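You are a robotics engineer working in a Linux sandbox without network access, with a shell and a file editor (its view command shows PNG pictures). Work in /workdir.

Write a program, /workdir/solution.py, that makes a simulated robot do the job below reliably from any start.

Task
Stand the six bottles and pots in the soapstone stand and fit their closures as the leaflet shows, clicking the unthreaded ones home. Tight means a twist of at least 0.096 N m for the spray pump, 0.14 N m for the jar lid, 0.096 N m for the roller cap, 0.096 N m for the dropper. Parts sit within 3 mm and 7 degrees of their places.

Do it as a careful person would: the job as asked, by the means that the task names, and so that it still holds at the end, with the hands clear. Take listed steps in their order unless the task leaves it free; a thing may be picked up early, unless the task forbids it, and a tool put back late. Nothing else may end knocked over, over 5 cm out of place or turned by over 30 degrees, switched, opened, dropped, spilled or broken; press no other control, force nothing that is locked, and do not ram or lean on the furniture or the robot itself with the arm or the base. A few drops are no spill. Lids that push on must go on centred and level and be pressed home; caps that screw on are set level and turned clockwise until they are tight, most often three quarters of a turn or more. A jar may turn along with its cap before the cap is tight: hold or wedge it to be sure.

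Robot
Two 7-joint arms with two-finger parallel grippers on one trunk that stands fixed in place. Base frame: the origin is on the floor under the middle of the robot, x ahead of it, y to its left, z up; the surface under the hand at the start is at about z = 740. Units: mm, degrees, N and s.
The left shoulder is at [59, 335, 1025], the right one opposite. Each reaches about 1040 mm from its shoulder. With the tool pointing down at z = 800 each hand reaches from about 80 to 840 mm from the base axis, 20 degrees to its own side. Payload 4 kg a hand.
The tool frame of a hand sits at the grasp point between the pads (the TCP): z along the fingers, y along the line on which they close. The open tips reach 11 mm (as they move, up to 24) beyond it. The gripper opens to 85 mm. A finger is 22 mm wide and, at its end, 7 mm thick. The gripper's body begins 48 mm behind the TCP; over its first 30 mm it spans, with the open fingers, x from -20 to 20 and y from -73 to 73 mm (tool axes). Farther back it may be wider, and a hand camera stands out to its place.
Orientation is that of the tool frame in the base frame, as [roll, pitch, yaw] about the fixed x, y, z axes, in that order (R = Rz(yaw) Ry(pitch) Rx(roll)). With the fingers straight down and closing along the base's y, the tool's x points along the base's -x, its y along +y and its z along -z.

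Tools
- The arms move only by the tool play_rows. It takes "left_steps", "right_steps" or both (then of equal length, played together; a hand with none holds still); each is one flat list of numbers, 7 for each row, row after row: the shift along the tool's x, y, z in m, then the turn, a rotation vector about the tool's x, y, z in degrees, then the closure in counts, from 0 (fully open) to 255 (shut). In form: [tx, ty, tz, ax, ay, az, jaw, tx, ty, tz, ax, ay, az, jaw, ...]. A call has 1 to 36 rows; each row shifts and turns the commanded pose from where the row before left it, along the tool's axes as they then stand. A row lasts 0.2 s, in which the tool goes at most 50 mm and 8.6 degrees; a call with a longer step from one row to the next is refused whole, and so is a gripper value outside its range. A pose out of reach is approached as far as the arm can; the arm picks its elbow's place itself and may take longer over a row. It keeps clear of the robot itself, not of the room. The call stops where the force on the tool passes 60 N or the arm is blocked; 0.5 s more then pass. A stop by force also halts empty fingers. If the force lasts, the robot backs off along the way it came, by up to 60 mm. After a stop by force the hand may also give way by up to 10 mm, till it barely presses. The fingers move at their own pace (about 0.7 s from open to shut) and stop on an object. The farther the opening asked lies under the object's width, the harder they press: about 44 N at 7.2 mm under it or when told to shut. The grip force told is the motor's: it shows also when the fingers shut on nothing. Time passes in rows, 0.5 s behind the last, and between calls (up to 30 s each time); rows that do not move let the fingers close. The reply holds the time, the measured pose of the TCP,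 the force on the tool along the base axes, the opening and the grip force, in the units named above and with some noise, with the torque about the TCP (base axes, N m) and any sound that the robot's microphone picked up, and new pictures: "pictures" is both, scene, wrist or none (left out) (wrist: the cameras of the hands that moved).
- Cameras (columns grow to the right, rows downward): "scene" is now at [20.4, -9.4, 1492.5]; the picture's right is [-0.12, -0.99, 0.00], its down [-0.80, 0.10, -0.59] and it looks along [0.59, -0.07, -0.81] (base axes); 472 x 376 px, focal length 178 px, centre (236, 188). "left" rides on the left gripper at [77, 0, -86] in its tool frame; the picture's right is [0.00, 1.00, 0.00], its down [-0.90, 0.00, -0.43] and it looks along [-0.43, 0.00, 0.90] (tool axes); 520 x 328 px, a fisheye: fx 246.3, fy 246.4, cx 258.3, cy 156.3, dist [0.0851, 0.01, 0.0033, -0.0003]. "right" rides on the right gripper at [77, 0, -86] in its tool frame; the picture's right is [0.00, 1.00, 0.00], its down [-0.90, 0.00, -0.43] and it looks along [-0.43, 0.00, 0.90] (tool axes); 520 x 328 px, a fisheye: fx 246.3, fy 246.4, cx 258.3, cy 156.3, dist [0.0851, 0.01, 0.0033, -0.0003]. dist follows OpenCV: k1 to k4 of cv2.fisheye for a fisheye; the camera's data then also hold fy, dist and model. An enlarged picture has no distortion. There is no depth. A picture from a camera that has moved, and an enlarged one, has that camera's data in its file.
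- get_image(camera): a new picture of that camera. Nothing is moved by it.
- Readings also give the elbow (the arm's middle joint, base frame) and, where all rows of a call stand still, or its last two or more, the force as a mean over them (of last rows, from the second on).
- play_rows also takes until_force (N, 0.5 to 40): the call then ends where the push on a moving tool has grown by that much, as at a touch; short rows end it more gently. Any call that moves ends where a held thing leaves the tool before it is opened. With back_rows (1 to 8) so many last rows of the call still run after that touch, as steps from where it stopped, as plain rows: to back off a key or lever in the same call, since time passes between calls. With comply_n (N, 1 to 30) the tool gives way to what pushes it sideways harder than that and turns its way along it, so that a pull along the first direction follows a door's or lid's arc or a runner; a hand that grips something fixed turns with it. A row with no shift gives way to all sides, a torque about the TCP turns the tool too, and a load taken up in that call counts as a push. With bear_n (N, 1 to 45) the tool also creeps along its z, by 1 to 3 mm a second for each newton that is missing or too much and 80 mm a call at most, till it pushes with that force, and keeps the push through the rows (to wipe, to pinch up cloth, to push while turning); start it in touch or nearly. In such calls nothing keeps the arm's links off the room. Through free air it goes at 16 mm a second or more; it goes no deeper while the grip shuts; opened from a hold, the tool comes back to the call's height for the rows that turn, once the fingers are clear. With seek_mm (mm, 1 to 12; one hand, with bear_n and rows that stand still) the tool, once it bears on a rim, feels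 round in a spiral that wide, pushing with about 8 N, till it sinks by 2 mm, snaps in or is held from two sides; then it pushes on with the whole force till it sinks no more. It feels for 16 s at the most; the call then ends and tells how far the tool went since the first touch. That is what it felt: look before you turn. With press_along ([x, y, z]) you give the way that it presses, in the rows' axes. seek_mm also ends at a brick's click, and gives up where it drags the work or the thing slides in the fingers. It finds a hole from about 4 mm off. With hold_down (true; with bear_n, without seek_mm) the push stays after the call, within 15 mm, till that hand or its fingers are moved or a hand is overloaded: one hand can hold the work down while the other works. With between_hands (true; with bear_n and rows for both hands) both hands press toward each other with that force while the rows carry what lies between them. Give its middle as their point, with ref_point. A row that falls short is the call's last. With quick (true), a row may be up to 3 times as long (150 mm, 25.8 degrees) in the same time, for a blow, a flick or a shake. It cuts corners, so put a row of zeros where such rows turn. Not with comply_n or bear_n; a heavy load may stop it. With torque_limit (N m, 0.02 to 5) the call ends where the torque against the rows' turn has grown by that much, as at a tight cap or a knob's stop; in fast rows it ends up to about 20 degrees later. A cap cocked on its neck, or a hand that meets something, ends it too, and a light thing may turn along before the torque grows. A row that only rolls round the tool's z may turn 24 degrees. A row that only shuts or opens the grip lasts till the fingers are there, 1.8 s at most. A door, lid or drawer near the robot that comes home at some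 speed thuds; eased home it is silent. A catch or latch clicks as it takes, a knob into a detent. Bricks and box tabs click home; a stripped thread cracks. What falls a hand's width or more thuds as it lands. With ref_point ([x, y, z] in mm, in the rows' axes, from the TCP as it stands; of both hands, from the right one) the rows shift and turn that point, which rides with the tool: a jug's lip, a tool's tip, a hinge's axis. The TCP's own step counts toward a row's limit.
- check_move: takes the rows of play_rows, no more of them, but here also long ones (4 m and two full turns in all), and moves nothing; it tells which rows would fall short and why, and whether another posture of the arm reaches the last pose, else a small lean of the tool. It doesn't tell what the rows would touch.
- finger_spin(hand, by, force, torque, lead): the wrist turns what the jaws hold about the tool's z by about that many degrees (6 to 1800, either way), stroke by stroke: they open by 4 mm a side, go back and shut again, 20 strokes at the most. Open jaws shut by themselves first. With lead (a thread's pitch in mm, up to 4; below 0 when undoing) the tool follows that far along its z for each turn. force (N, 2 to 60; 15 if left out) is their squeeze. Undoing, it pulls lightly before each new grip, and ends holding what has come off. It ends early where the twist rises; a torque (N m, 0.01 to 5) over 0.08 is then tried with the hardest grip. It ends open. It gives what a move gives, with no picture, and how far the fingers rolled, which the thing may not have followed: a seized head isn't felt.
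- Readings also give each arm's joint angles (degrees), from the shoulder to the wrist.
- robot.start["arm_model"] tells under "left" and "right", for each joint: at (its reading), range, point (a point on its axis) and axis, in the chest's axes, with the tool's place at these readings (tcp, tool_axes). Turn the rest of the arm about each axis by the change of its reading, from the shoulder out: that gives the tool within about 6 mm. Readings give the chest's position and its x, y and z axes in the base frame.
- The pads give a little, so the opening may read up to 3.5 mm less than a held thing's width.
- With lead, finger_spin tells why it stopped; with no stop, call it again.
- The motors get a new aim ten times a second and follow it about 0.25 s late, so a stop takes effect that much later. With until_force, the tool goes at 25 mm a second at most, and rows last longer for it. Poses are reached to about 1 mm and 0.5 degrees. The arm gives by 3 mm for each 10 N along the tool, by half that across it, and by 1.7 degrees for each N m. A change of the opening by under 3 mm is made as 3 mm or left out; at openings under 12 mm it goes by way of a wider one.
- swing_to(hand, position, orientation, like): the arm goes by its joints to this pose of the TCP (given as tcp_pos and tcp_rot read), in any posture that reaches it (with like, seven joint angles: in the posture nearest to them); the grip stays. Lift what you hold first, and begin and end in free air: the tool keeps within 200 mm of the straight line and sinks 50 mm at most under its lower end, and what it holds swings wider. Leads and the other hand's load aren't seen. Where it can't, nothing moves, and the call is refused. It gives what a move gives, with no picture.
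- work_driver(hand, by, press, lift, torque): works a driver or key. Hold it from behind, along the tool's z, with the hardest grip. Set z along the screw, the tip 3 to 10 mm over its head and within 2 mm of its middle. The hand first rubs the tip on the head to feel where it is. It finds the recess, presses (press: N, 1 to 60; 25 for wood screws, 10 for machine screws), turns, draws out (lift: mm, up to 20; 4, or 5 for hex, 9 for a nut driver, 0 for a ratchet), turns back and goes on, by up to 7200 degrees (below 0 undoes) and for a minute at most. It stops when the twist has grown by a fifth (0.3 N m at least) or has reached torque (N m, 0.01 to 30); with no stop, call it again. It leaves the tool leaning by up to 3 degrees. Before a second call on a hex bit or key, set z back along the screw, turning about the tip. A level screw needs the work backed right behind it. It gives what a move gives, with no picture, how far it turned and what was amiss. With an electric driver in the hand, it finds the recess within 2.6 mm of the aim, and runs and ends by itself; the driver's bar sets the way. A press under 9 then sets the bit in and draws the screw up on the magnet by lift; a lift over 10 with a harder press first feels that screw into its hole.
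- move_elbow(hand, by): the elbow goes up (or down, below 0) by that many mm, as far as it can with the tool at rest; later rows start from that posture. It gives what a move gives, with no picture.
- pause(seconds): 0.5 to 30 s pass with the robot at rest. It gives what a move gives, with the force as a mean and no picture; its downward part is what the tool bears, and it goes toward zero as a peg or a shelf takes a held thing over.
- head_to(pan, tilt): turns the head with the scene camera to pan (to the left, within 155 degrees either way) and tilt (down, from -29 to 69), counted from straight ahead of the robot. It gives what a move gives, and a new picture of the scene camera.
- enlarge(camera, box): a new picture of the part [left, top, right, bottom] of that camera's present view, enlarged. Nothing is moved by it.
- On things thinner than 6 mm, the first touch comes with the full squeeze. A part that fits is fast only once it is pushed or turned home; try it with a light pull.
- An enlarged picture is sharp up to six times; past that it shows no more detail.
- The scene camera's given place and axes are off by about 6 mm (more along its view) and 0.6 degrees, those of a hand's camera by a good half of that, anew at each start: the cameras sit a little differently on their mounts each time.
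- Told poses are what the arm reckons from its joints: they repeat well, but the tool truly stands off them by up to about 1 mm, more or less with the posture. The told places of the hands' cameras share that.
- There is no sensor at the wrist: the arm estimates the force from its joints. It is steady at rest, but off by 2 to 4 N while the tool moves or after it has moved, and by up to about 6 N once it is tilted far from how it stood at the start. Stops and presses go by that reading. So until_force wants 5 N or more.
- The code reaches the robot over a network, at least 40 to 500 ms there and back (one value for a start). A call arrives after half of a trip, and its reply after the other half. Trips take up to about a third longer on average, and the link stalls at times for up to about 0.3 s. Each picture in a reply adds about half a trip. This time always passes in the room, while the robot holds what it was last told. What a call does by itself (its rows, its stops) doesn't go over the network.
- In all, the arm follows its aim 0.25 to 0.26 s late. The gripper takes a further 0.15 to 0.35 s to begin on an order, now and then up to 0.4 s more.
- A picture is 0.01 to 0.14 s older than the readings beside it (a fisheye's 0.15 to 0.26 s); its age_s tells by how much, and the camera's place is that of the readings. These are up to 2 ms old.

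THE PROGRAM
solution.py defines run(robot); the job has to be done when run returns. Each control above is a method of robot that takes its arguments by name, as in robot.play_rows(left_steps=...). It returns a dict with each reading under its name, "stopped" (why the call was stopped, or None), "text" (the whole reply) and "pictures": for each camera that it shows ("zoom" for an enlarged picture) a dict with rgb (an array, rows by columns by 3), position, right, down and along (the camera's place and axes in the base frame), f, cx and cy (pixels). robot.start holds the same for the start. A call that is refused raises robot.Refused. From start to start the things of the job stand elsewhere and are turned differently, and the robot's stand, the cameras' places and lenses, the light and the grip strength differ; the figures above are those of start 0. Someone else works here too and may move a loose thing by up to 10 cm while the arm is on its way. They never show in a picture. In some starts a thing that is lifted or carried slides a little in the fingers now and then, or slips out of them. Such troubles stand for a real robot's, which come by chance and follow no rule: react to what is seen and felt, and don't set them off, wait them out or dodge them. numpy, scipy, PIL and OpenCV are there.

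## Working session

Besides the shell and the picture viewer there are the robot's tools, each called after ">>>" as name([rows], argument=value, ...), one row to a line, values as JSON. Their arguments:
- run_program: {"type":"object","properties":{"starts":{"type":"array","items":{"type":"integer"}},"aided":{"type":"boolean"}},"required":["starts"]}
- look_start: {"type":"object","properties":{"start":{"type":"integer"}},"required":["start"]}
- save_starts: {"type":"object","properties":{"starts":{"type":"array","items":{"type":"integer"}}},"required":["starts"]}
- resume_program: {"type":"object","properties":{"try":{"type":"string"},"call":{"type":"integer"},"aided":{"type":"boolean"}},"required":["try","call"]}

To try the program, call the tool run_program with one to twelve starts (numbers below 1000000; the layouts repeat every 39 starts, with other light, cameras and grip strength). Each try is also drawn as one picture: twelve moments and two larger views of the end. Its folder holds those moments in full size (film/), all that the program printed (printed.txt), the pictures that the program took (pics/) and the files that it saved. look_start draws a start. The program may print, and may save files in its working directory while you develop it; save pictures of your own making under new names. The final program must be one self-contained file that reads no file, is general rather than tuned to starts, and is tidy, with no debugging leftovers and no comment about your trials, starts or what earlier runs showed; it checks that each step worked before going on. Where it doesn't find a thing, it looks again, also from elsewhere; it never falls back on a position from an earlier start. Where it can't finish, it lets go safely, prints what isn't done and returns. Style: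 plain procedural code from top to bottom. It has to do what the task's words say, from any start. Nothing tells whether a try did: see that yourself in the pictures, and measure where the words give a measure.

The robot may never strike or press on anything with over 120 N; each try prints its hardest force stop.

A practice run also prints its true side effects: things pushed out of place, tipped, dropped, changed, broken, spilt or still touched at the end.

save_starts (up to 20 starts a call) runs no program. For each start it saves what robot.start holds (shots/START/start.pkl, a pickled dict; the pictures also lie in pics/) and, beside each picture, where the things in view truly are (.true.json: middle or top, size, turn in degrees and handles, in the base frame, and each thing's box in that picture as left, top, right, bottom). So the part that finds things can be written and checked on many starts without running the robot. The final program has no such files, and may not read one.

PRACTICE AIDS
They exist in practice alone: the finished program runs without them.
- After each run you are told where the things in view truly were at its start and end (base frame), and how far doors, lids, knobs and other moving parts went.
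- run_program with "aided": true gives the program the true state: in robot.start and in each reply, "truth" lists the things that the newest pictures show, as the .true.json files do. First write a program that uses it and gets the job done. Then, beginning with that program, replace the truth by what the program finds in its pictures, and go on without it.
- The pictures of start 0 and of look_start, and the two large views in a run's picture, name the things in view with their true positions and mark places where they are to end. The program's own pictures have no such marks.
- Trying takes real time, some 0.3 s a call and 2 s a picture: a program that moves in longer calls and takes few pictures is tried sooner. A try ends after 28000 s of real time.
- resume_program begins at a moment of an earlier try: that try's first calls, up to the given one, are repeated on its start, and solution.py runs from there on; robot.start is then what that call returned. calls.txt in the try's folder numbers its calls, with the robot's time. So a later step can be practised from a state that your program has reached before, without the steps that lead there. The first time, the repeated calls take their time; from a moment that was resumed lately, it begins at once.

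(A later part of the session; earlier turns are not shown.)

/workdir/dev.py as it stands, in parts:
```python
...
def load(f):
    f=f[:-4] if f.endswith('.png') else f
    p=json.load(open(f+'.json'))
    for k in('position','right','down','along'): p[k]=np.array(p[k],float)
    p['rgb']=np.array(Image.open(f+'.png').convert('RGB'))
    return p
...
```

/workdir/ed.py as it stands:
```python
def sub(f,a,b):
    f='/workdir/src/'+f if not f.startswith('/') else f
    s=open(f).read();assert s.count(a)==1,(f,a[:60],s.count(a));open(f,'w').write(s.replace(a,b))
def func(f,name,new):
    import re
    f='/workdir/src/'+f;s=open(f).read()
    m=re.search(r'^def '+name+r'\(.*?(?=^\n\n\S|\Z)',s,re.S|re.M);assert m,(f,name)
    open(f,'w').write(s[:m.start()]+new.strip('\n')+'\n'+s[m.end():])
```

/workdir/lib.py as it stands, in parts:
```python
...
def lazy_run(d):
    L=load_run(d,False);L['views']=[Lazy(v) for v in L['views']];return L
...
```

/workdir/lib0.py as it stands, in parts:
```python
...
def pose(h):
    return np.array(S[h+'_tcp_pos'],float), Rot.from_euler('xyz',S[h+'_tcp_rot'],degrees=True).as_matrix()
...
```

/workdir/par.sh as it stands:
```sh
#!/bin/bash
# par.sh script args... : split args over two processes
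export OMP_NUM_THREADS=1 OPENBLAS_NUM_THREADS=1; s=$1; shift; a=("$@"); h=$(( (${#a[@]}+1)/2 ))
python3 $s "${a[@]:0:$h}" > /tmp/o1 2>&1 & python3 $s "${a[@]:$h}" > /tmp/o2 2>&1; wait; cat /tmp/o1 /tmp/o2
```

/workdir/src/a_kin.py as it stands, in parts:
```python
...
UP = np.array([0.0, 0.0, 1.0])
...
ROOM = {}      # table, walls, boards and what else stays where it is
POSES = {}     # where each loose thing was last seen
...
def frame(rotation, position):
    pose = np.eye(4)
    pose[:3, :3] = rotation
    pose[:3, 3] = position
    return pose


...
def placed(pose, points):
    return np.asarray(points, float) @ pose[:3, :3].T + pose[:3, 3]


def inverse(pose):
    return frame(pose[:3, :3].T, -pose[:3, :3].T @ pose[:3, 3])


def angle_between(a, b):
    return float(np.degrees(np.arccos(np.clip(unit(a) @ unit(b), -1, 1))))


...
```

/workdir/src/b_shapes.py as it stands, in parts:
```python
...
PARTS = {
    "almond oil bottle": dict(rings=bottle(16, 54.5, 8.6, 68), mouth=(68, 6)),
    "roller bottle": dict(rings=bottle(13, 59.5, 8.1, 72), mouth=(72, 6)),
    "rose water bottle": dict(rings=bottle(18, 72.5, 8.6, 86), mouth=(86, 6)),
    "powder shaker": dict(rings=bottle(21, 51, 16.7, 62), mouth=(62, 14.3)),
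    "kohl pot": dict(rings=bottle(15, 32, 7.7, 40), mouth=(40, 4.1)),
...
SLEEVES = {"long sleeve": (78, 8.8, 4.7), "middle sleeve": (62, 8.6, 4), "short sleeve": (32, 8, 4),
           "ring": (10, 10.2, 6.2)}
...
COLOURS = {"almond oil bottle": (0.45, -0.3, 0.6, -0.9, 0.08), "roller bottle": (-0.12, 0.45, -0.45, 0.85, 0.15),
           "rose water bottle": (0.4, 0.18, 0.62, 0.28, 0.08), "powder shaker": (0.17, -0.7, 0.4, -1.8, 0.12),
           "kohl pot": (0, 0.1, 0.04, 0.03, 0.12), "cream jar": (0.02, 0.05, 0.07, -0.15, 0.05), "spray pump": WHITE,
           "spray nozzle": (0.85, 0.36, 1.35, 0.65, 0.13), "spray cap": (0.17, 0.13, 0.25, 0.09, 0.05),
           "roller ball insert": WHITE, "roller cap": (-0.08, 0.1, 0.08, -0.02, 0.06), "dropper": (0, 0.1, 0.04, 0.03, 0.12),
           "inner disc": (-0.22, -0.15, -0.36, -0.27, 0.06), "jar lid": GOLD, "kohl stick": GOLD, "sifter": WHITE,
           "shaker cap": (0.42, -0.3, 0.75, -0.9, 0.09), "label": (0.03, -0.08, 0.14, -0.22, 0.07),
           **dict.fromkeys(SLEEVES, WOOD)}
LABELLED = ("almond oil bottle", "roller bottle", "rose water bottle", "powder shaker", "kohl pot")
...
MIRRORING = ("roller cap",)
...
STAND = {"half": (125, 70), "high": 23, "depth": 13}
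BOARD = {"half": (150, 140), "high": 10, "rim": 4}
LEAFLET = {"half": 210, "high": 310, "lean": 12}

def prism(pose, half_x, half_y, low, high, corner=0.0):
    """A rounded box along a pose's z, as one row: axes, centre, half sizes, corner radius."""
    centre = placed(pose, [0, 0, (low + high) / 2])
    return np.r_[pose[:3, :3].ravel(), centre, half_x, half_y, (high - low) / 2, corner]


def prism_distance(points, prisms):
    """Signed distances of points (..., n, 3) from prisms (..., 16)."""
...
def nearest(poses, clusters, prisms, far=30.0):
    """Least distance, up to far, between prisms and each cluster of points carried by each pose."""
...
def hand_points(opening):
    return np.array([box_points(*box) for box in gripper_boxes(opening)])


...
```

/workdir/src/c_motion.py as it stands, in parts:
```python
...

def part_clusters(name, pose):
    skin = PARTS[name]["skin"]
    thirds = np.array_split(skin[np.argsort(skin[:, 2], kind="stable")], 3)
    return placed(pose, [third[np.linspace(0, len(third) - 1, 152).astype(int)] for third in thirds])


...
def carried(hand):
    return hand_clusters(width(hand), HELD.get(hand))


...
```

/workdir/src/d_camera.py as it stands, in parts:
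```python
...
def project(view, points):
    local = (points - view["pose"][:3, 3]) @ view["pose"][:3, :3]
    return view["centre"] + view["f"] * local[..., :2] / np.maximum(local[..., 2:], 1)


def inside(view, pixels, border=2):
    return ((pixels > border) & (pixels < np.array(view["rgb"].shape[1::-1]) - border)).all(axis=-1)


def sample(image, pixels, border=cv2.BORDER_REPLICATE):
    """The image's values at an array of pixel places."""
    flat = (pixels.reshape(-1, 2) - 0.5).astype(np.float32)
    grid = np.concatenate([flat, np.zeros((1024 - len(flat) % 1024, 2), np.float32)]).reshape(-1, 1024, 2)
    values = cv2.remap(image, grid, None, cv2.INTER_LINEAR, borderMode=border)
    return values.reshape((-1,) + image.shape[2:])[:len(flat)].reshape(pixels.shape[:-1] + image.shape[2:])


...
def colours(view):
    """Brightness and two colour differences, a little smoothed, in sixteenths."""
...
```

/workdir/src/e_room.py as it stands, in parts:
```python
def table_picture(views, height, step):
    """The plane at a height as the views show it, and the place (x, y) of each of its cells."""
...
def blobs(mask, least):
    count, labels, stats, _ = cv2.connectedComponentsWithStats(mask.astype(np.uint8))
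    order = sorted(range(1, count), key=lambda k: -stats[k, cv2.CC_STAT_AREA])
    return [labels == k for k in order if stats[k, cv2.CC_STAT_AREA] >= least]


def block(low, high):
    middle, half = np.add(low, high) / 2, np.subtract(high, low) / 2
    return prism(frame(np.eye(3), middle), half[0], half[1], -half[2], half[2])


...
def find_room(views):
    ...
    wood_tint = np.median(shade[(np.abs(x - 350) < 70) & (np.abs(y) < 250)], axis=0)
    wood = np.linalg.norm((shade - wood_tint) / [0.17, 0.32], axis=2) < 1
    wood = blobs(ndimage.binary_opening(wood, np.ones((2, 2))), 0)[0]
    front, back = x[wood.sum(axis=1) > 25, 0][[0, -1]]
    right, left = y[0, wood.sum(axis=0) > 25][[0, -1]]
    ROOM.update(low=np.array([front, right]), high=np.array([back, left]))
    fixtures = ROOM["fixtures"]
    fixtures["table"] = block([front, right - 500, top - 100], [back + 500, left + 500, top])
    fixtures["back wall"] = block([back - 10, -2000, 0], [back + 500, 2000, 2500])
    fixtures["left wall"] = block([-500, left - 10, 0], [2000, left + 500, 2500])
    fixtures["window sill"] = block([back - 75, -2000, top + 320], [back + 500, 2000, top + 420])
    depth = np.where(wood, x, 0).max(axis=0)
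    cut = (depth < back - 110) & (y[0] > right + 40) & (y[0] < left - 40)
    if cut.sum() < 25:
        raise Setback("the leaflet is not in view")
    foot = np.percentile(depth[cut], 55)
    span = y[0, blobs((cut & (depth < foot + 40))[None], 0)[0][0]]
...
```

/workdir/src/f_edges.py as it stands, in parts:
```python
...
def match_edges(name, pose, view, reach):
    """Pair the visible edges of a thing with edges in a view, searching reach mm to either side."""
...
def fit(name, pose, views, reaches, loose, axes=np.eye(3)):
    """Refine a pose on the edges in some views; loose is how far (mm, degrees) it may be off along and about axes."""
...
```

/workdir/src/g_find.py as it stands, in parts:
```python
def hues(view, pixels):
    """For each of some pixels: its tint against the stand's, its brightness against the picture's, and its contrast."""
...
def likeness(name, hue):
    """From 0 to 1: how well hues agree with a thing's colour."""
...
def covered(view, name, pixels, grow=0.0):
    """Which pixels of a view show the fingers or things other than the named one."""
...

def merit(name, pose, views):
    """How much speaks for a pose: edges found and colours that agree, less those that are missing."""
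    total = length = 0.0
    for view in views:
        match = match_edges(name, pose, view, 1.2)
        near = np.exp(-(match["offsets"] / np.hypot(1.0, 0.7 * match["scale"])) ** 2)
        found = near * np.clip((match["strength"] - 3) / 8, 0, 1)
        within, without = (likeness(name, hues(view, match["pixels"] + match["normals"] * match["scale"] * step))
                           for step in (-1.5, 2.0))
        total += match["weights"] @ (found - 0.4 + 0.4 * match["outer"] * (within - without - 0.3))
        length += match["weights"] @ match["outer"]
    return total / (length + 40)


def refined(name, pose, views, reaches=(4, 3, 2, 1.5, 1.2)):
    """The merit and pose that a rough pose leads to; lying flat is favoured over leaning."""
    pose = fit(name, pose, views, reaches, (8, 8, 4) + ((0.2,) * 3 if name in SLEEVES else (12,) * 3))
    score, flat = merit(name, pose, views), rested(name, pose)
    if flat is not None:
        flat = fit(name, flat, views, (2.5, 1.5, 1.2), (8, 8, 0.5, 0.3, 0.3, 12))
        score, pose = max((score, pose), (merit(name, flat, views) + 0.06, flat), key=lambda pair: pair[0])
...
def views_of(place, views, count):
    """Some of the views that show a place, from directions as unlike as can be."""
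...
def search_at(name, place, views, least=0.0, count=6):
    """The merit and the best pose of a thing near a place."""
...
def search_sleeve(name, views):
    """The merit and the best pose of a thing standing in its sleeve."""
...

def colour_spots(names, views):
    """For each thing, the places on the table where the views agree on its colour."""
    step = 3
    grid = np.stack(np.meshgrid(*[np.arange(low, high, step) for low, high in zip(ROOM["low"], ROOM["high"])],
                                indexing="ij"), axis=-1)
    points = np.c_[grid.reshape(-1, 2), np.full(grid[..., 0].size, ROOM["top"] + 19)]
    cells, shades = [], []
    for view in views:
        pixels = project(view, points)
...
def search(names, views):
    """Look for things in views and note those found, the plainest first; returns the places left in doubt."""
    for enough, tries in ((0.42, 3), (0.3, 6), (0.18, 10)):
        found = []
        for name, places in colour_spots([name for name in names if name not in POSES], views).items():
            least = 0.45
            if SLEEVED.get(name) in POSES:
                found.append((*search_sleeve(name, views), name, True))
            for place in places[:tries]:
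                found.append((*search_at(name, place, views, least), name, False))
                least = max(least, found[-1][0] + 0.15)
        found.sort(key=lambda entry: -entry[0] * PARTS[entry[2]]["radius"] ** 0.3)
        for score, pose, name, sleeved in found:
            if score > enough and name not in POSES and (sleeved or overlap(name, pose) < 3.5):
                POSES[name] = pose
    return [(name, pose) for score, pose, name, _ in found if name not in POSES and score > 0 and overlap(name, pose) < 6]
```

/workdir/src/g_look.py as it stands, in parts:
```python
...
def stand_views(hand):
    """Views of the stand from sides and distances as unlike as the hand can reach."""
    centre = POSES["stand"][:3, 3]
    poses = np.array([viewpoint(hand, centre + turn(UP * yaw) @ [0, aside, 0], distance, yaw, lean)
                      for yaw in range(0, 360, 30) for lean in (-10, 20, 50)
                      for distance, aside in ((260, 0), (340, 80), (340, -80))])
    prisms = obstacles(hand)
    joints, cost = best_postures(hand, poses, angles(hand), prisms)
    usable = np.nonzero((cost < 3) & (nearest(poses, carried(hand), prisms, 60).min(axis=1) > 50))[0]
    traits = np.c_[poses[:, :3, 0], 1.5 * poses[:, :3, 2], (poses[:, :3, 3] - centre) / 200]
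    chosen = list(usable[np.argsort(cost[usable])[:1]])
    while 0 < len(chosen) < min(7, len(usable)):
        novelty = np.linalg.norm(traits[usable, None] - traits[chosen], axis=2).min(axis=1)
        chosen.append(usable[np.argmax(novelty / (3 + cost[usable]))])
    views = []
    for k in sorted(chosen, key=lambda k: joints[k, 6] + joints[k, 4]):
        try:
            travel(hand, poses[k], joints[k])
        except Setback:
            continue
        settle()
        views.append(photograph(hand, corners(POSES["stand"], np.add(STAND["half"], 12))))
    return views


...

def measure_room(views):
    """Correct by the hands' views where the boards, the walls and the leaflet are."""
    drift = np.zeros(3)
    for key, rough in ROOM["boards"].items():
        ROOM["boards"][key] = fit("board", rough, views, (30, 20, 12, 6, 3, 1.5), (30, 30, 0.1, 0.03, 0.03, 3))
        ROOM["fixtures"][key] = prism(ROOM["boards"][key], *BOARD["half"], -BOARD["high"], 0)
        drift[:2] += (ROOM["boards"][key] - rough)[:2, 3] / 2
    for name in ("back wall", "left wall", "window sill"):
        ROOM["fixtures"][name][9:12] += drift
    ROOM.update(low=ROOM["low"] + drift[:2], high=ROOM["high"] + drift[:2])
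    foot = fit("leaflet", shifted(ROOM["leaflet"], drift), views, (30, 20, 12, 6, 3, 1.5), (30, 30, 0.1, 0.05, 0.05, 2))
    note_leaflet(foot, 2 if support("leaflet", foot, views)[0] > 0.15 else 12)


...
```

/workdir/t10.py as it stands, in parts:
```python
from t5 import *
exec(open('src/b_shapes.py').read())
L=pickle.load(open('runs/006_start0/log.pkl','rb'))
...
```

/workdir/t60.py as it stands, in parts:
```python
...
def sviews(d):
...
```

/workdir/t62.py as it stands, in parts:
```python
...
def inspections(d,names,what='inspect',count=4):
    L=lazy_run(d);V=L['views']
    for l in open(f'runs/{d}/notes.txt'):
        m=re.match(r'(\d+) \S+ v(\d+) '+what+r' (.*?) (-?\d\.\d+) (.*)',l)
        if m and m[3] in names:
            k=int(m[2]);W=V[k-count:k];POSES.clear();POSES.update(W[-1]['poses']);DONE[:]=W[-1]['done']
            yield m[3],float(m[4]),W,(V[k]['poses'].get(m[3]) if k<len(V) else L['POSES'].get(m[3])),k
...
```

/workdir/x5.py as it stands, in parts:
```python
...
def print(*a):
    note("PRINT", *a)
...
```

```bash
cd /workdir && grep -h " fing " runs/021_start0/trace.txt | sed -E 's/J\[[^]]*\]//' | cut -c1-400 | sed -n '6,9p;28,34p'; grep -h "  spin" runs/021*/notes.txt | sed -E 's/.*\] //' | sort | uniq -c
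```

```text
648 1076.7 fing r {'by': 120} [451.5 -20.4 853. ] F[0.4 0.5 1.2] w38.7/38 g0.0   fingers rolled: 120.0 / strokes: 2
650 1092.7 fing r {'by': 120} [450.  -21.6 851.1] F[ 1.1  0.7 -0.8] w38.7/38 g0.1   fingers rolled: 3.0 / strokes: 2
652 1105.5 fing r {'by': 120} [451.  -21.3 851.9] F[ 1.  -0.1  0.1] w38.7/38 g0.0   fingers rolled: 2.0 / strokes: 2
896 1488.5 fing r {'by': 120} [531.6 -26.3 852.7] F[ 0.1  1.2 -1.8] w35.6/36 g0.1   fingers rolled: 120.0 / strokes: 2
1134 1996.8 fing r {'by': 50} [447.5 -90.2 805.1] F[-0.9 -0.5 -0.8] w73.6/62 g0.0   fingers rolled: 50.0 / strokes: 1
1136 2005.2 fing r {'by': 50} [447.  -90.5 804.4] F[-1.4  0.6 -0.5] w73.3/62 g0.0   fingers rolled: 50.0 / strokes: 1
1138 2013.9 fing r {'by': 50} [447.1 -90.1 804. ] F[-0.5  1.2  0.2] w73.6/62 g0.1   fingers rolled: 50.0 / strokes: 1
1140 2022.0 fing r {'by': 50} [447.4 -89.9 804.2] F[ 0.1 -1.1 -0.3] w73.6/62 g0.2   fingers rolled: 50.0 / strokes: 1
1142 2030.0 fing r {'by': 50} [447.1 -89.6 803.3] F[-1.5 -0.7  0.4] w73.6/62 g0.1   fingers rolled: 50.0 / strokes: 1
1144 2038.7 fing r {'by': 50} [447.5 -90.2 802.1] F[-0.4  1.4 -0.2] w73.6/62 g0.1   fingers rolled: 50.0 / strokes: 1
1146 2053.3 fing r {'by': 50} [447.4 -89.9 802.7] F[-1.6  0.6 -1.1] w73.6/62 g0.0   fingers rolled: 2.0 / strokes: 2
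    285 
     88 the twist at the wrist rose to
```

```bash
cd /workdir && cp -r src old/src_021 && python3 - <<'E'
exec(open('ed.py').read())
# towel and standing cap
sub('b_shapes.py','"label": (0.03, -0.08, 0.14, -0.22, 0.07),\n           **dict','"label": (0.03, -0.08, 0.14, -0.22, 0.07),\n           "towel": (0.38, 0.18, 0.8, 0.3, 0.08), **dict')
sub('b_shapes.py','LEAFLET = {','TOWEL = {"high": 62, "rounds": [f"towel {number}" for number in range(14)]}\nLEAFLET = {')
func('g_find.py','merit','''
def merit(name, pose, views):
    """How much speaks for a pose: edges found and colours that agree, less those that are missing.

    The sides of a standing mirror look like the ground, so it is judged by its top."""
    total = length = 0.0
    for view in views:
        match = match_edges(name, pose, view, 1.2)
        near = np.exp(-(match["offsets"] / np.hypot(1.0, 0.7 * match["scale"])) ** 2)
        found = near * np.clip((match["strength"] - 3) / 8, 0, 1) - 0.4
        if name in MIRRORING and pose[2, 2] > 0.9:
            weights = match["weights"] * np.where(match["points"][:, 2] > PARTS[name]["height"] - 0.5, 2.5, 0.2)
            total, length = total + weights @ found, length + weights.sum()
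            continue
        within, without = (likeness(name, hues(view, match["pixels"] + match["normals"] * match["scale"] * step))
                           for step in (-1.5, 2.0))
        total += match["weights"] @ (found + 0.4 * match["outer"] * (within - without - 0.3))
        length += match["weights"] @ match["outer"]
    return total / (length + 40)
''')
func('g_find.py','colour_spots','''
def table_grid(step, height):
    """Points over the whole table at some height."""
    sides = [np.arange(low, high, step) for low, high in zip(ROOM["low"], ROOM["high"])]
    return np.stack(np.meshgrid(*sides, [ROOM["top"] + height], indexing="ij"), axis=-1)[:, :, 0]


def is_over(points, pose, half):
    return (np.abs(placed(inverse(pose), points)[..., :2]) < half).all(axis=-1)


def search_standing(name, views):
    """The merit and the best pose of a mirroring cap that stands, found by the round edge of its top."""
    step, (height, radius, _) = 1.5, PARTS[name]["rings"][-1]
    grid = table_grid(step, height)
    grid[..., 2] += BOARD["high"] * sum(is_over(grid, pose, BOARD["half"]) for pose in ROOM["boards"].values())
    x, y = np.meshgrid(*[np.arange(-10, 11) * step] * 2, indexing="ij")
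    ring = np.exp(-(np.hypot(x, y) - radius) ** 2 - 2j * np.arctan2(y, x))
    total, count = np.zeros(grid.shape[:2], complex), np.full(grid.shape[:2], 0.7)
    for view in views:
        shown = inside(view, project(view, grid))
        for box in ndimage.find_objects(shown.astype(int)) if shown.sum() > 2000 else ():
            pixels = project(view, grid[box])
            along_x, along_y = np.gradient(sample(colours(view), pixels) / 16, axis=(0, 1))
            slope, clear = along_x + 1j * along_y, shown[box] & ~covered(view, name, pixels, 2.5)
            total[box] += clear * (slope ** 2).sum(axis=2) / ((np.abs(slope) ** 2).sum(axis=2) + 12)
            count[box] += clear
    scores = ndimage.convolve(total / count, ring).real
    best = (-1.0, None)
    for _ in range(4):
        top = grid[np.unravel_index(scores.argmax(), scores.shape)]
        scores[np.linalg.norm(grid - top, axis=2) < 2 * radius] = -np.inf
        best = max(best, refined(name, frame(np.eye(3), top - UP * height), views_of(top, views, 5), (2, 1.2)),
                   key=lambda pair: pair[0])
    return best


def colour_votes(names, views, grid):
    """For each thing, the share of the views that show its colour at each point of a grid."""
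    points = grid.reshape(-1, 3)
    cells, shades = [], []
    for view in views:
        pixels = project(view, points)
        shown = np.nonzero(inside(view, pixels))[0]
        cells.append(shown[~covered(view, None, pixels[shown], 2.5)])
        shades.append(hues(view, pixels[cells[-1]]))
    cells, shades = np.concatenate(cells), np.concatenate(shades)
    counts = np.bincount(cells, minlength=len(points)) + 0.5
    return {name: (np.bincount(cells, likeness(name, shades), len(points)) / counts).reshape(grid.shape[:2]) for name in names}


def colour_spots(names, views):
    """For each thing, the places on the table where the views agree on its colour."""
    step = 3
    grid = table_grid(step, 19)
    behind, aside, _ = placed(inverse(ROOM["leaflet"]), grid).transpose(2, 0, 1)
    free = (behind < 0) | (np.abs(aside) > LEAFLET["half"] + 0.6 * behind)
    on_stand = is_over(grid, POSES["stand"], np.add(STAND["half"], 4))
    on_board = sum(is_over(grid, pose, np.subtract(BOARD["half"], 16)) for pose in ROOM["boards"].values())
    on_towel = prism_distance(grid.reshape(-1, 3), towel_rounds()).min(axis=0, initial=99).reshape(free.shape) < 0
    spots = {}
    for name, votes in colour_votes(names, views, grid).items():
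        votes *= free * np.where(on_towel, 0.3, 1)
        votes *= on_board if name in SLEEVES else np.where(on_stand & (abs(COLOURS[name][0]) < 0.1), 0.2, 1)
        shape = PARTS[name]
        found = []
        for size in {shape["radius"], max(shape["radius"], 0.5 * shape["height"] * shape["square"])}:
            near, wide = (ndimage.gaussian_filter(votes, 0.55 * size / step * k) for k in (1, 3))
            peak = near - 0.7 * wide
            tops = (peak == ndimage.maximum_filter(peak, 5)) & (peak > max(0.02, 0.2 * peak.max()))
            found += zip(peak[tops] / max(peak.max(), 1e-6), grid[tops, :2])
        spots[name] = []
        for _, place in sorted(found, key=lambda pair: -pair[0]):
            if all(np.linalg.norm(place - earlier) > 7 for earlier in spots[name]):
                spots[name].append(place)
    return spots


def find_towel(views):
    """Note the crumpled towel as a heap of upright rounds."""
    step = 3
    grid = table_grid(step, 22)
    patches = blobs(ndimage.gaussian_filter(colour_votes(["towel"], views, grid)["towel"], 1) > 0.35, 1000)
    if patches:
        left = ndimage.binary_fill_holes(ndimage.binary_closing(patches[0], iterations=5) | patches[0])
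        depth = step * ndimage.distance_transform_edt(left)
        for name in TOWEL["rounds"]:
            cell = np.unravel_index((depth * (left + 0.001)).argmax(), depth.shape)
            radius = depth[cell] + 3
            ROOM["fixtures"][name] = prism(frame(np.eye(3), [*grid[cell][:2], ROOM["top"]]), radius, radius,
                                           -TOWEL["high"], TOWEL["high"], radius)
            left &= np.linalg.norm(grid - grid[cell], axis=2) > radius
''')
sub('c_motion.py','def part_clusters(','''def towel_rounds():
    return np.array([ROOM["fixtures"][name] for name in TOWEL["rounds"] if name in ROOM["fixtures"]]).reshape(-1, 16)


def part_clusters(''')
sub('g_find.py','''                found.append((*search_sleeve(name, views), name, True))
''','''                found.append((*search_sleeve(name, views), name, True))
            if name in MIRRORING and tries > 3:
                found.append((*search_standing(name, views), name, False))
''')
sub('h_track.py','''    measure_room(views)
    doubts''','''    measure_room(views)
    find_towel(views)
    del ROOM["fixtures"]["unseen things"]
    doubts''')
sub('e_room.py','''    fixtures["back wall"]''','''    fixtures["unseen things"] = block([front, right, top - 100], [back, left, top + 115])
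    fixtures["back wall"]''')
sub('g_look.py','(nearest(poses, carried(hand), prisms, 60).min(axis=1) > 50)','(nearest(poses, carried(hand), prisms).min(axis=1) > 16)')
E
cat > t64.py <<'E'
exec(open('t62.py').read().split("if sys.argv")[0]);exec(open('t60.py').read().split("if __name__")[0].split('\n',1)[1])
ims=[]
for s in sys.argv[1:]:
    d=f'021_start{s}';W=sviews(d);P=dict(POSES)
    low=[ (v['tool'][2,3]+placed(frame(v['tool'][:3,:3],[0,0,0]),hand_points(85).reshape(-1,3))[:,2].min()).round() for v in lazy_run(d)['views'][4:66] if v['hand']]
    W=sviews(d);POSES.clear();POSES['stand']=P['stand'];t=time.time();find_towel(W);t1=time.time()-t
    pic,places=table_picture([v for v in W if v['hand']=='right'],762,1.5);c=towel_rounds()[0,9:11]
    for r in towel_rounds(): cv2.circle(pic,(int((r[10]+1100)/1.5),int((r[9]-100)/1.5)),int(r[12]/1.5),(0,0,255),1)
    a,b=int((c[0]-100)/1.5),int((c[1]+1100)/1.5);ims.append(pic[a-110:a+110,b-110:b+110][::-1,::-1])
    POSES.update(P);POSES.pop('roller cap',0);t=time.time();sc,p=search_standing('roller cap',W)
    print(s,'lowest',sorted(low)[:3],f'{t1:.1f}s standing {sc:.2f}',p[:3,3].round(),f'{time.time()-t:.1f}s')
np.save(f'/tmp/t{sys.argv[1]}.npy',np.hstack(ims))
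E
./par.sh t64.py 0 3 4 5 8 12 15 20 22 23 24 25; python3 -c "
import numpy as np;from PIL import Image
Image.fromarray(np.vstack([np.load('/tmp/t0.npy'),np.load('/tmp/t15.npy')])).save('/tmp/a.png')"
```

```text
0 lowest [np.float64(889.0), np.float64(891.0), np.float64(891.0)] 1.3s standing 0.15 [ 529. -695.  740.] 2.2s
3 lowest [np.float64(869.0), np.float64(871.0), np.float64(890.0)] 1.2s standing 0.07 [ 799. -208.  740.] 2.3s
4 lowest [np.float64(869.0), np.float64(869.0), np.float64(890.0)] 1.3s standing 0.09 [ 799. -207.  740.] 2.3s
5 lowest [np.float64(869.0), np.float64(869.0), np.float64(890.0)] 1.3s standing 0.10 [ 531. -694.  740.] 2.2s
8 lowest [np.float64(869.0), np.float64(871.0), np.float64(889.0)] 1.3s standing 0.15 [ 529. -693.  740.] 2.3s
12 lowest [np.float64(891.0), np.float64(900.0), np.float64(943.0)] 1.4s standing 0.08 [ 529. -695.  740.] 2.4s
15 lowest [np.float64(870.0), np.float64(889.0), np.float64(892.0)] 1.2s standing 0.10 [ 799. -207.  740.] 2.2s
20 lowest [np.float64(870.0), np.float64(900.0), np.float64(942.0)] 1.2s standing 0.20 [527. 398. 740.] 2.4s
22 lowest [np.float64(889.0), np.float64(891.0), np.float64(900.0)] 1.3s standing 0.20 [434. 307. 740.] 2.3s
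23 lowest [np.float64(869.0), np.float64(871.0), np.float64(871.0)] 1.3s standing 0.09 [ 580. -593.  740.] 2.3s
24 lowest [np.float64(869.0), np.float64(870.0), np.float64(870.0)] 1.3s standing 0.03 [ 800. -107.  740.] 2.3s
25 lowest [np.float64(869.0), np.float64(890.0), np.float64(893.0)] 1.4s standing 0.07 [ 801. -205.  740.] 2.3s
```

View /tmp/a.png

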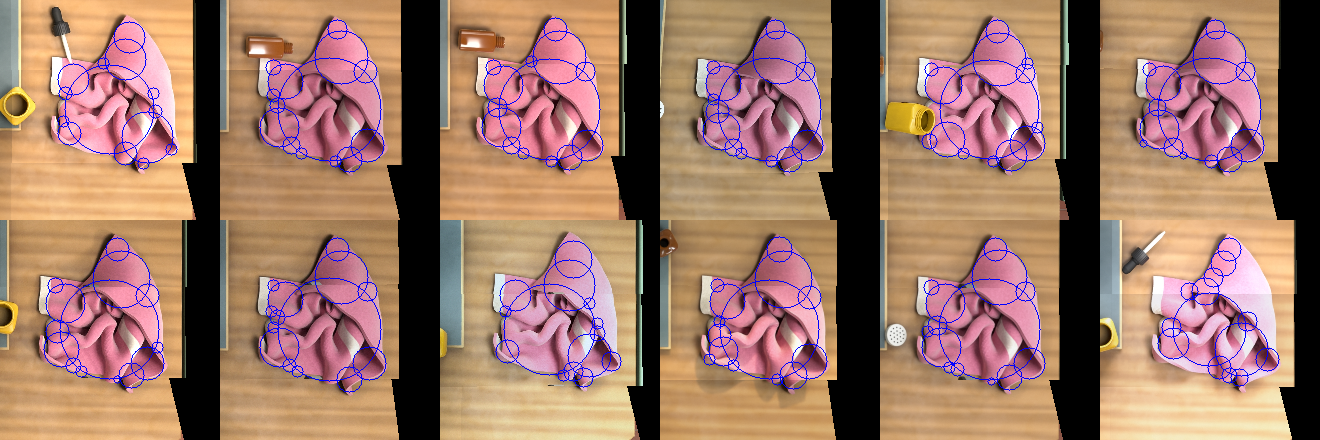

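```bash
cd /workdir && python3 - <<'E'
exec(open('ed.py').read())
sub('b_shapes.py','"towel": (0.38, 0.18, 0.8, 0.3, 0.08)','"towel": (0.15, 0.2, 0.8, 0.3, 0.085)')
sub('e_room.py','top + 115]','top + 110]')
E
./par.sh t64.py 0 3 4 5 8 12 15 20 22 23 24 25 >/dev/null; python3 -c "
import numpy as np;from PIL import Image
Image.fromarray(np.vstack([np.load('/tmp/t0.npy'),np.load('/tmp/t15.npy')])).save('/tmp/a.png')"
cat > t65.py <<'E'
exec(open('t62.py').read().split("if sys.argv")[0])
n='roller cap'
for s in sys.argv[1:]:
    o=[];seen=[]
    for name,sc,W,pose,k in inspections(f'021_start{s}',[n]):
        [v['rgb'] for v in W];p=POSES[n]
        if any(np.linalg.norm(p[:3,3]-q)<3 for q in seen) and len(seen)>3: continue
        seen.append(p[:3,3])
        a=refined(n,p,W);b=search_at(n,placed(p,PARTS[n]['middle']),W,count=8);b=max(a,b,key=lambda x:x[0])
        o.append(f'{sc:.2f}>{b[0]:.2f}@{b[1][0,3]:.0f},{b[1][1,3]:.0f}t{angle_between(b[1][:3,2],UP):.0f}')
    for name,sc,W,pose,k in inspections(f'021_start{s}',[n],'seated',3):
        [v['rgb'] for v in W];o.append(f'S{sc:.2f}>{merit(n,fit(n,pose,W,(2,1.2),(3,3,4,3,3,3)),W):.2f}')
    print(s,' '.join(o))
E
./par.sh t65.py 0 3 4 5 8 12 15 20 22 23 24 25
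```

```text
0 0.45>0.45@485,109t90 0.27>0.40@502,100t0 S0.37>0.32 S0.41>0.34
3 0.37>0.37@561,106t90 0.29>0.29@561,107t90 0.03>0.27@501,102t0 0.02>0.24@501,101t0 0.02>0.02@795,20t90 -0.00>-0.00@796,-181t90 0.04>0.04@795,51t90 0.00>0.00@796,-151t86
4 0.40>0.40@406,195t90 0.31>0.34@405,189t0 S0.39>0.33 S0.42>0.32
5 0.45>0.45@416,143t90 0.25>0.36@420,138t0 S0.38>0.33 S0.40>0.32
8 0.38>0.38@500,325t90 0.23>0.36@497,300t0 S0.34>0.29 S0.47>0.35
12 0.34>0.34@539,144t90 0.12>0.26@598,175t0 0.11>0.22@598,175t0 S0.30>0.29 S0.31>0.21
15 0.46>0.46@458,275t90 0.29>0.33@421,281t0 S0.38>0.32 S0.36>0.26
20 -0.27>-0.27@954,544t89 -0.10>-0.10@802,137t90 -0.11>-0.11@802,127t95 -0.25>-0.25@950,545t90
22 0.62>0.62@435,307t180 0.50>0.50@438,293t90 0.35>0.36@433,286t0 S0.31>0.27 S0.44>0.33
23 0.43>0.43@468,231t90 0.27>0.31@469,233t0 S0.38>0.32 S0.40>0.29
24 0.30>0.30@516,393t90 0.07>0.30@604,331t0 0.07>0.30@604,331t0 -0.21>-0.21@692,143t90 -0.25>-0.25@452,351t90 -0.16>-0.16@775,157t90 -0.26>-0.26@748,339t90 -0.34>-0.34@454,336t91 -0.30>-0.30@736,246t90 -0.14>-0.14@748,245t89 -0.28>-0.28@452,346t90 -0.14>-0.14@775,157t90
25 0.38>0.38@493,277t90 0.22>0.35@535,287t0 S0.37>0.35 S0.41>0.32
```

View /tmp/a.png

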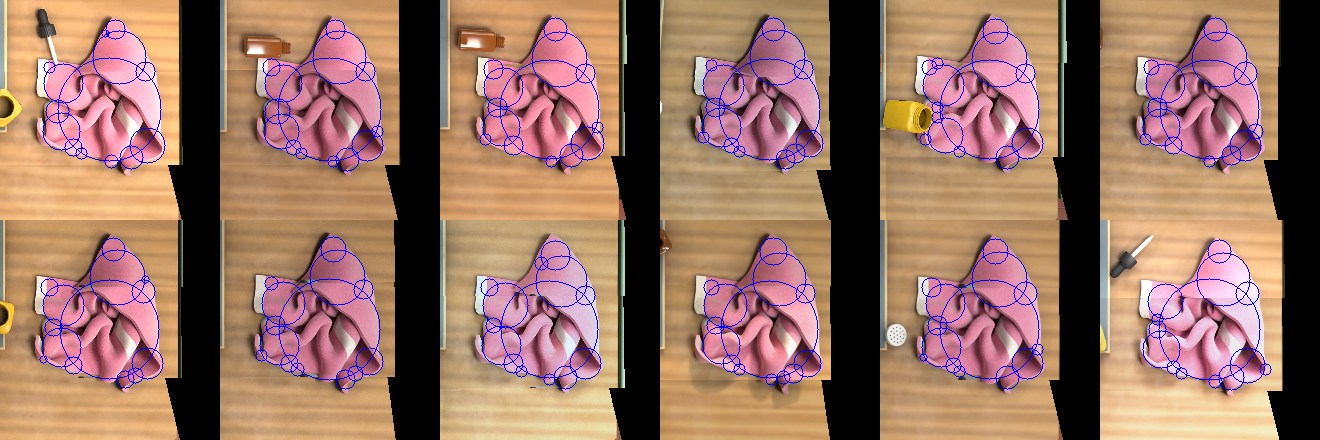

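```bash
cd /workdir && wc -l src/*.py && cat src/c_motion.py
```

```text
   163 src/a_kin.py
   244 src/b_shapes.py
   256 src/c_motion.py
    92 src/d_camera.py
    84 src/e_room.py
   160 src/f_edges.py
   341 src/g_find.py
   126 src/g_look.py
   183 src/h_track.py
   247 src/i_plan.py
   177 src/j_hands.py
   328 src/k_job.py
  2401 total


def call(control, **arguments):
    try:
        reply = getattr(LINK["robot"], control)(**arguments)
    except LINK["robot"].Refused as refusal:
        raise Setback(f"{control} was refused: {refusal}")
    NOW.update(reply)
    if any(line.startswith("heard") and ("snap" in line or "click" in line) for line in reply["text"].splitlines()):
        LINK["clicked"] = True
    return reply


def tool(hand):
    return frame(Rotation.from_euler("xyz", NOW[hand + "_tcp_rot"], degrees=True).as_matrix(), NOW[hand + "_tcp_pos"])


def angles(hand):
    return np.array(NOW[hand + "_joint angles"], float)


def width(hand):
    return float(np.clip(NOW[hand + "_gripper_width"], 0, 85))


def force_on(hand):
    return np.array(NOW[hand + "_wrist_force"], float)


def other(hand):
    return HANDS[hand == "left"]


def note_berth(hand):
    """Note where an arm stands, with a wide berth round it for the other arm to keep away from."""
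    points = forward(hand, angles(hand)[None])[0][0]
    corners = [*points[[1, 3, 5]], tool(hand)[:3, 3]]
    rows = ROOM["berths"][hand] = []
    for start, end, radius in zip(corners[:-1], corners[1:], (85, 85, 125)):
        axes = Rotation.align_vectors([end - start], [UP])[0].as_matrix()
        rows.append(prism(frame(axes, start), radius, radius, -60, np.linalg.norm(end - start) + 45, radius))


def obstacles(hand=None, skip=()):
    """All that is in the way, with the other arm at its rest if a hand is named."""
    rows = [row for name, row in ROOM["fixtures"].items() if name not in skip] + (ROOM["berths"][other(hand)] if hand else [])
    for name, pose in POSES.items():
        if name not in skip:
            rows += part_prisms(name, pose)
    return np.array(rows)


def towel_rounds():
    return np.array([ROOM["fixtures"][name] for name in TOWEL["rounds"] if name in ROOM["fixtures"]]).reshape(-1, 16)


def part_clusters(name, pose):
    skin = PARTS[name]["skin"]
    thirds = np.array_split(skin[np.argsort(skin[:, 2], kind="stable")], 3)
    return placed(pose, [third[np.linspace(0, len(third) - 1, 152).astype(int)] for third in thirds])


def hand_clusters(opening, held=None):
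    """Clusters of points on a hand and on what it holds, in the tool frame."""
    return np.concatenate([hand_points(opening), part_clusters(*held)]) if held else hand_points(opening)


def carried(hand):
    return hand_clusters(width(hand), HELD.get(hand))


def arm_gaps(hand, joints, prisms):
    balls = arm_balls(hand, joints)
    prisms = prisms[prisms[:, 12:15].max(axis=1) > 25]
    gaps = prism_distance(balls.reshape(-1, 3), prisms).min(axis=0).reshape(len(joints), -1)
    return gaps.min(axis=1) - 50


def path_gaps(hand, joints, clusters, prisms, slack=0.0):
    """How far the hand with its load, and the arm with some slack, keep from the prisms in each posture."""
    gaps = nearest(tool_poses(hand, joints), clusters, prisms).min(axis=1)
    return np.minimum(gaps, arm_gaps(hand, joints, prisms) - 8 + slack)


def best_postures(hand, poses, near, prisms):
    """For each tool pose the handiest joint angles and a cost, which is infinite out of reach."""
    poses = np.asarray(poses)
    best, cost = np.zeros((len(poses), 7)), np.full(len(poses), np.inf)
    for swivel in (0, 22, -22, 45, -45, 70, -70):
        todo = np.nonzero(cost > abs(swivel) / 30)[0]
        for joints, room in zip(*postures(hand, poses[todo], swivel)) if len(todo) else ():
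            gap = np.full(len(todo), -1.0)
            if (room > 6).any():
                gap[room > 6] = arm_gaps(hand, joints[room > 6], prisms)
            price = (abs(swivel) / 30 + np.abs(joints - near).max(axis=1) / 120 + np.maximum(0, 20 - room) / 7
                     + np.maximum(0, 45 - gap) / 12 + np.maximum(0, 20 - np.abs(joints[:, 5])) / 12
                     + np.maximum(0, 32 - joints[:, 3]) / 6)
            better = (gap > 20) & (joints[:, 3] > 18) & (price < cost[todo])
            best[todo[better]], cost[todo[better]] = joints[better], price[better]
    return best, cost


def between(start, end, step=10.0, angle=4.0):
    """Poses along the straight way from start to end, both included."""
    twist, shift = turn_between(start, end), end[:3, 3] - start[:3, 3]
    count = int(max(1, np.ceil(np.linalg.norm(shift) / step), np.ceil(np.linalg.norm(twist) / angle)))
    return np.array([frame(start[:3, :3] @ turn(twist * share), start[:3, 3] + shift * share)
                     for share in np.linspace(0, 1, count + 1)])


def follow(hand, joints, start, end):
    """The joint angles that rows from start to end will pass through, or None where the arm can't follow."""
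    path = [np.asarray(joints, float)]
    least = min(2, joint_room(hand, path[0]) - 1.5)
    for pose in between(start, end, 12, 5)[1:]:
        joints, miss = solve_joints(hand, pose[None], path[-1][None], 6)
        if miss[0] > 1 or joint_room(hand, joints[0]) < least or joints[0, 3] < min(12, path[0][3] - 1):
            return None
        path.append(joints[0])


def play(hand, rows, **options):
    """Play rows of shift (mm) and turn (degrees); returns the last reply."""
    counts = int(round(np.clip(255 * (1 - JAWS[hand] / 85), 0, 255)))
    for at in range(0, len(rows), 36):
        steps = [float(x) for row in rows[at:at + 36] for x in (*np.divide(row[:3], 1000), *row[3:], counts)]
        reply = call("play_rows", **{hand + "_steps": steps}, **options)
        if reply["stopped"]:
            break
    return reply


def rows_between(start, end, step, angle):
    poses = between(start, end, step, angle)
    return [[*(inverse(a) @ b)[:3, 3], *turn_between(a, b)] for a, b in zip(poses[:-1], poses[1:])]


def check_arrival(hand, goal, reply):
    if reply["stopped"] or np.linalg.norm(tool(hand)[:3, 3] - goal[:3, 3]) > 4 or \
            np.linalg.norm(turn_between(tool(hand), goal)) > 3:
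        raise Setback(f"the {hand} hand did not get there: {reply['stopped']}")


def glide(hand, goal, step=40.0, angle=8.0):
    """Go straight to a pose; an arm that starts under strain needs a second go."""
    reply = play(hand, rows_between(tool(hand), goal, step, angle))
    if not reply["stopped"] and np.linalg.norm(tool(hand)[:3, 3] - goal[:3, 3]) > 2:
        reply = play(hand, rows_between(tool(hand), goal, min(step, 10), angle))
    check_arrival(hand, goal, reply)


def feel(hand, goal, force, step=4.0):
    """Go straight toward a goal until something is touched; returns how far short of it the hand is left, at ease."""
    way = unit((goal - tool(hand))[:3, 3])
    stopped = play(hand, rows_between(tool(hand), goal, step, 2), until_force=force)["stopped"]
    short = float(way @ (goal - tool(hand))[:3, 3])
    if not stopped and short > 1.5:
        play(hand, [[*-way @ tool(hand)[:3, :3] * short / 2, 0, 0, 0]] * 2)
    return short


def set_jaws(hand, opening):
    JAWS[hand] = opening
    return play(hand, [np.zeros(6)])


def swing(hand, joints, goal):
    """Go by the joints, in pieces so short that the robot takes them and the arm keeps to the way that was checked."""
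    start, done = angles(hand), 0.0
    longest = [36] * 6 + [75] if hand in HELD else [70] * 6 + [360]
    piece = 1 / (int((np.abs(joints - start) / longest).max()) + 1)
    while done < 0.999:
        like = start + (done + piece) * (joints - start)
        pose = goal if done + piece > 0.999 else tool_poses(hand, like[None])[0]
        try:
            reply = call("swing_to", hand=hand, position=pose[:3, 3].tolist(), like=like.tolist(),
                         orientation=Rotation.from_matrix(pose[:3, :3]).as_euler("xyz", True).tolist())
        except Setback:
            note("REFUSED", angles(hand), like, list(HELD))
            if piece * np.abs(joints - start).max() < 6:
                raise
            piece /= 2
            continue
        check_arrival(hand, pose, reply)
        done += piece


def joint_line(hand, start, end):
    coarse = tool_poses(hand, np.linspace(start, end, 9))[:, :3, 3]
    length = np.linalg.norm(np.diff(coarse, axis=0), axis=1).sum() + 2.5 * np.abs(end - start).max()
    return np.linspace(start, end, int(length / 12) + 2)


def route(hand, start, goal, clusters, prisms):
    """Legs (pose, joint angles or None for a straight line) from one (pose, joint angles) to another, or None."""
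    def gap(path):
        return -1.0 if path is None else path_gaps(hand, path, clusters, prisms, slack).min()

    slack = max(0, 23 - arm_gaps(hand, start[1][None], prisms)[0])
    margins = [min(gap(joints[None]) - 1.5, 12) for _, joints in (start, goal)]
    straight = follow(hand, start[1], start[0], goal[0]) if np.abs(goal[1] - start[1]).max() < 60 else None
    if straight is not None and np.abs(straight[-1] - goal[1]).max() < 14 and gap(straight) > max(min(margins), 5):
        return [(goal[0], None)]
    for rise in (0, 50, 110, 180, 260):
        level = min(start[0][2, 3], goal[0][2, 3]) + rise
        tops = [shifted(pose, UP * max(0, level - pose[2, 3])) for pose, _ in (start, goal)]
        lifts = [follow(hand, joints, pose, top) for (pose, joints), top in zip((start, goal), tops)]
        if any(lift is None or gap(lift) < margin for lift, margin in zip(lifts, margins)):
            break
        if gap(joint_line(hand, lifts[0][-1], lifts[1][-1])) > 12:
            return [(tops[0], None), (tops[1], lifts[1][-1]), (goal[0], None)]
    return None


def free_way(hand, start, goal, clusters, prisms):
    """A route that leads clear of everything, by way of a stop high up if need be; or None."""
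    legs = route(hand, start, goal, clusters, prisms)
    side = 1 if hand == "left" else -1
    for pose in [frame(hand_down(yaw), [420, side * y, 1080]) for y in (130, 260) for yaw in (0, 90, -90)]:
        if legs is None:
            stop = pose, postures(hand, pose[None], 0)[0][0, 0]
            last = route(hand, stop, goal, clusters, prisms)
            first = last and route(hand, start, stop, clusters, prisms)
            legs = first and first + last
    return legs


def travel(hand, goal, posture=None):
    """Bring the hand to a pose in free air without touching anything."""
    prisms = obstacles(hand)
    if posture is None:
        posture, cost = (row[0] for row in best_postures(hand, [goal], angles(hand), prisms))
        if not np.isfinite(cost):
            raise Setback(f"the {hand} hand can't reach {goal[:3, 3].round()}")
    legs = free_way(hand, (tool(hand), angles(hand)), (goal, posture), carried(hand), prisms)
    if legs is None:
        raise Setback(f"the {hand} hand has no free way to {goal[:3, 3].round()}")
    for pose, joints in legs:
        if joints is not None:
            swing(hand, joints, pose)
        elif np.linalg.norm(pose[:3, 3] - tool(hand)[:3, 3]) > 2 or np.linalg.norm(turn_between(pose, tool(hand))) > 1:
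            glide(hand, pose)


def rest(hand):
    """Take an arm out of the way, to its own side."""
    goal = frame(hand_down(0, -10), REST[hand])
    if np.linalg.norm(tool(hand)[:3, 3] - goal[:3, 3]) > 20:
        travel(hand, goal)
        note_berth(hand)


def engage(hand):
    """Make room for a hand to work."""
    rest(other(hand))
```

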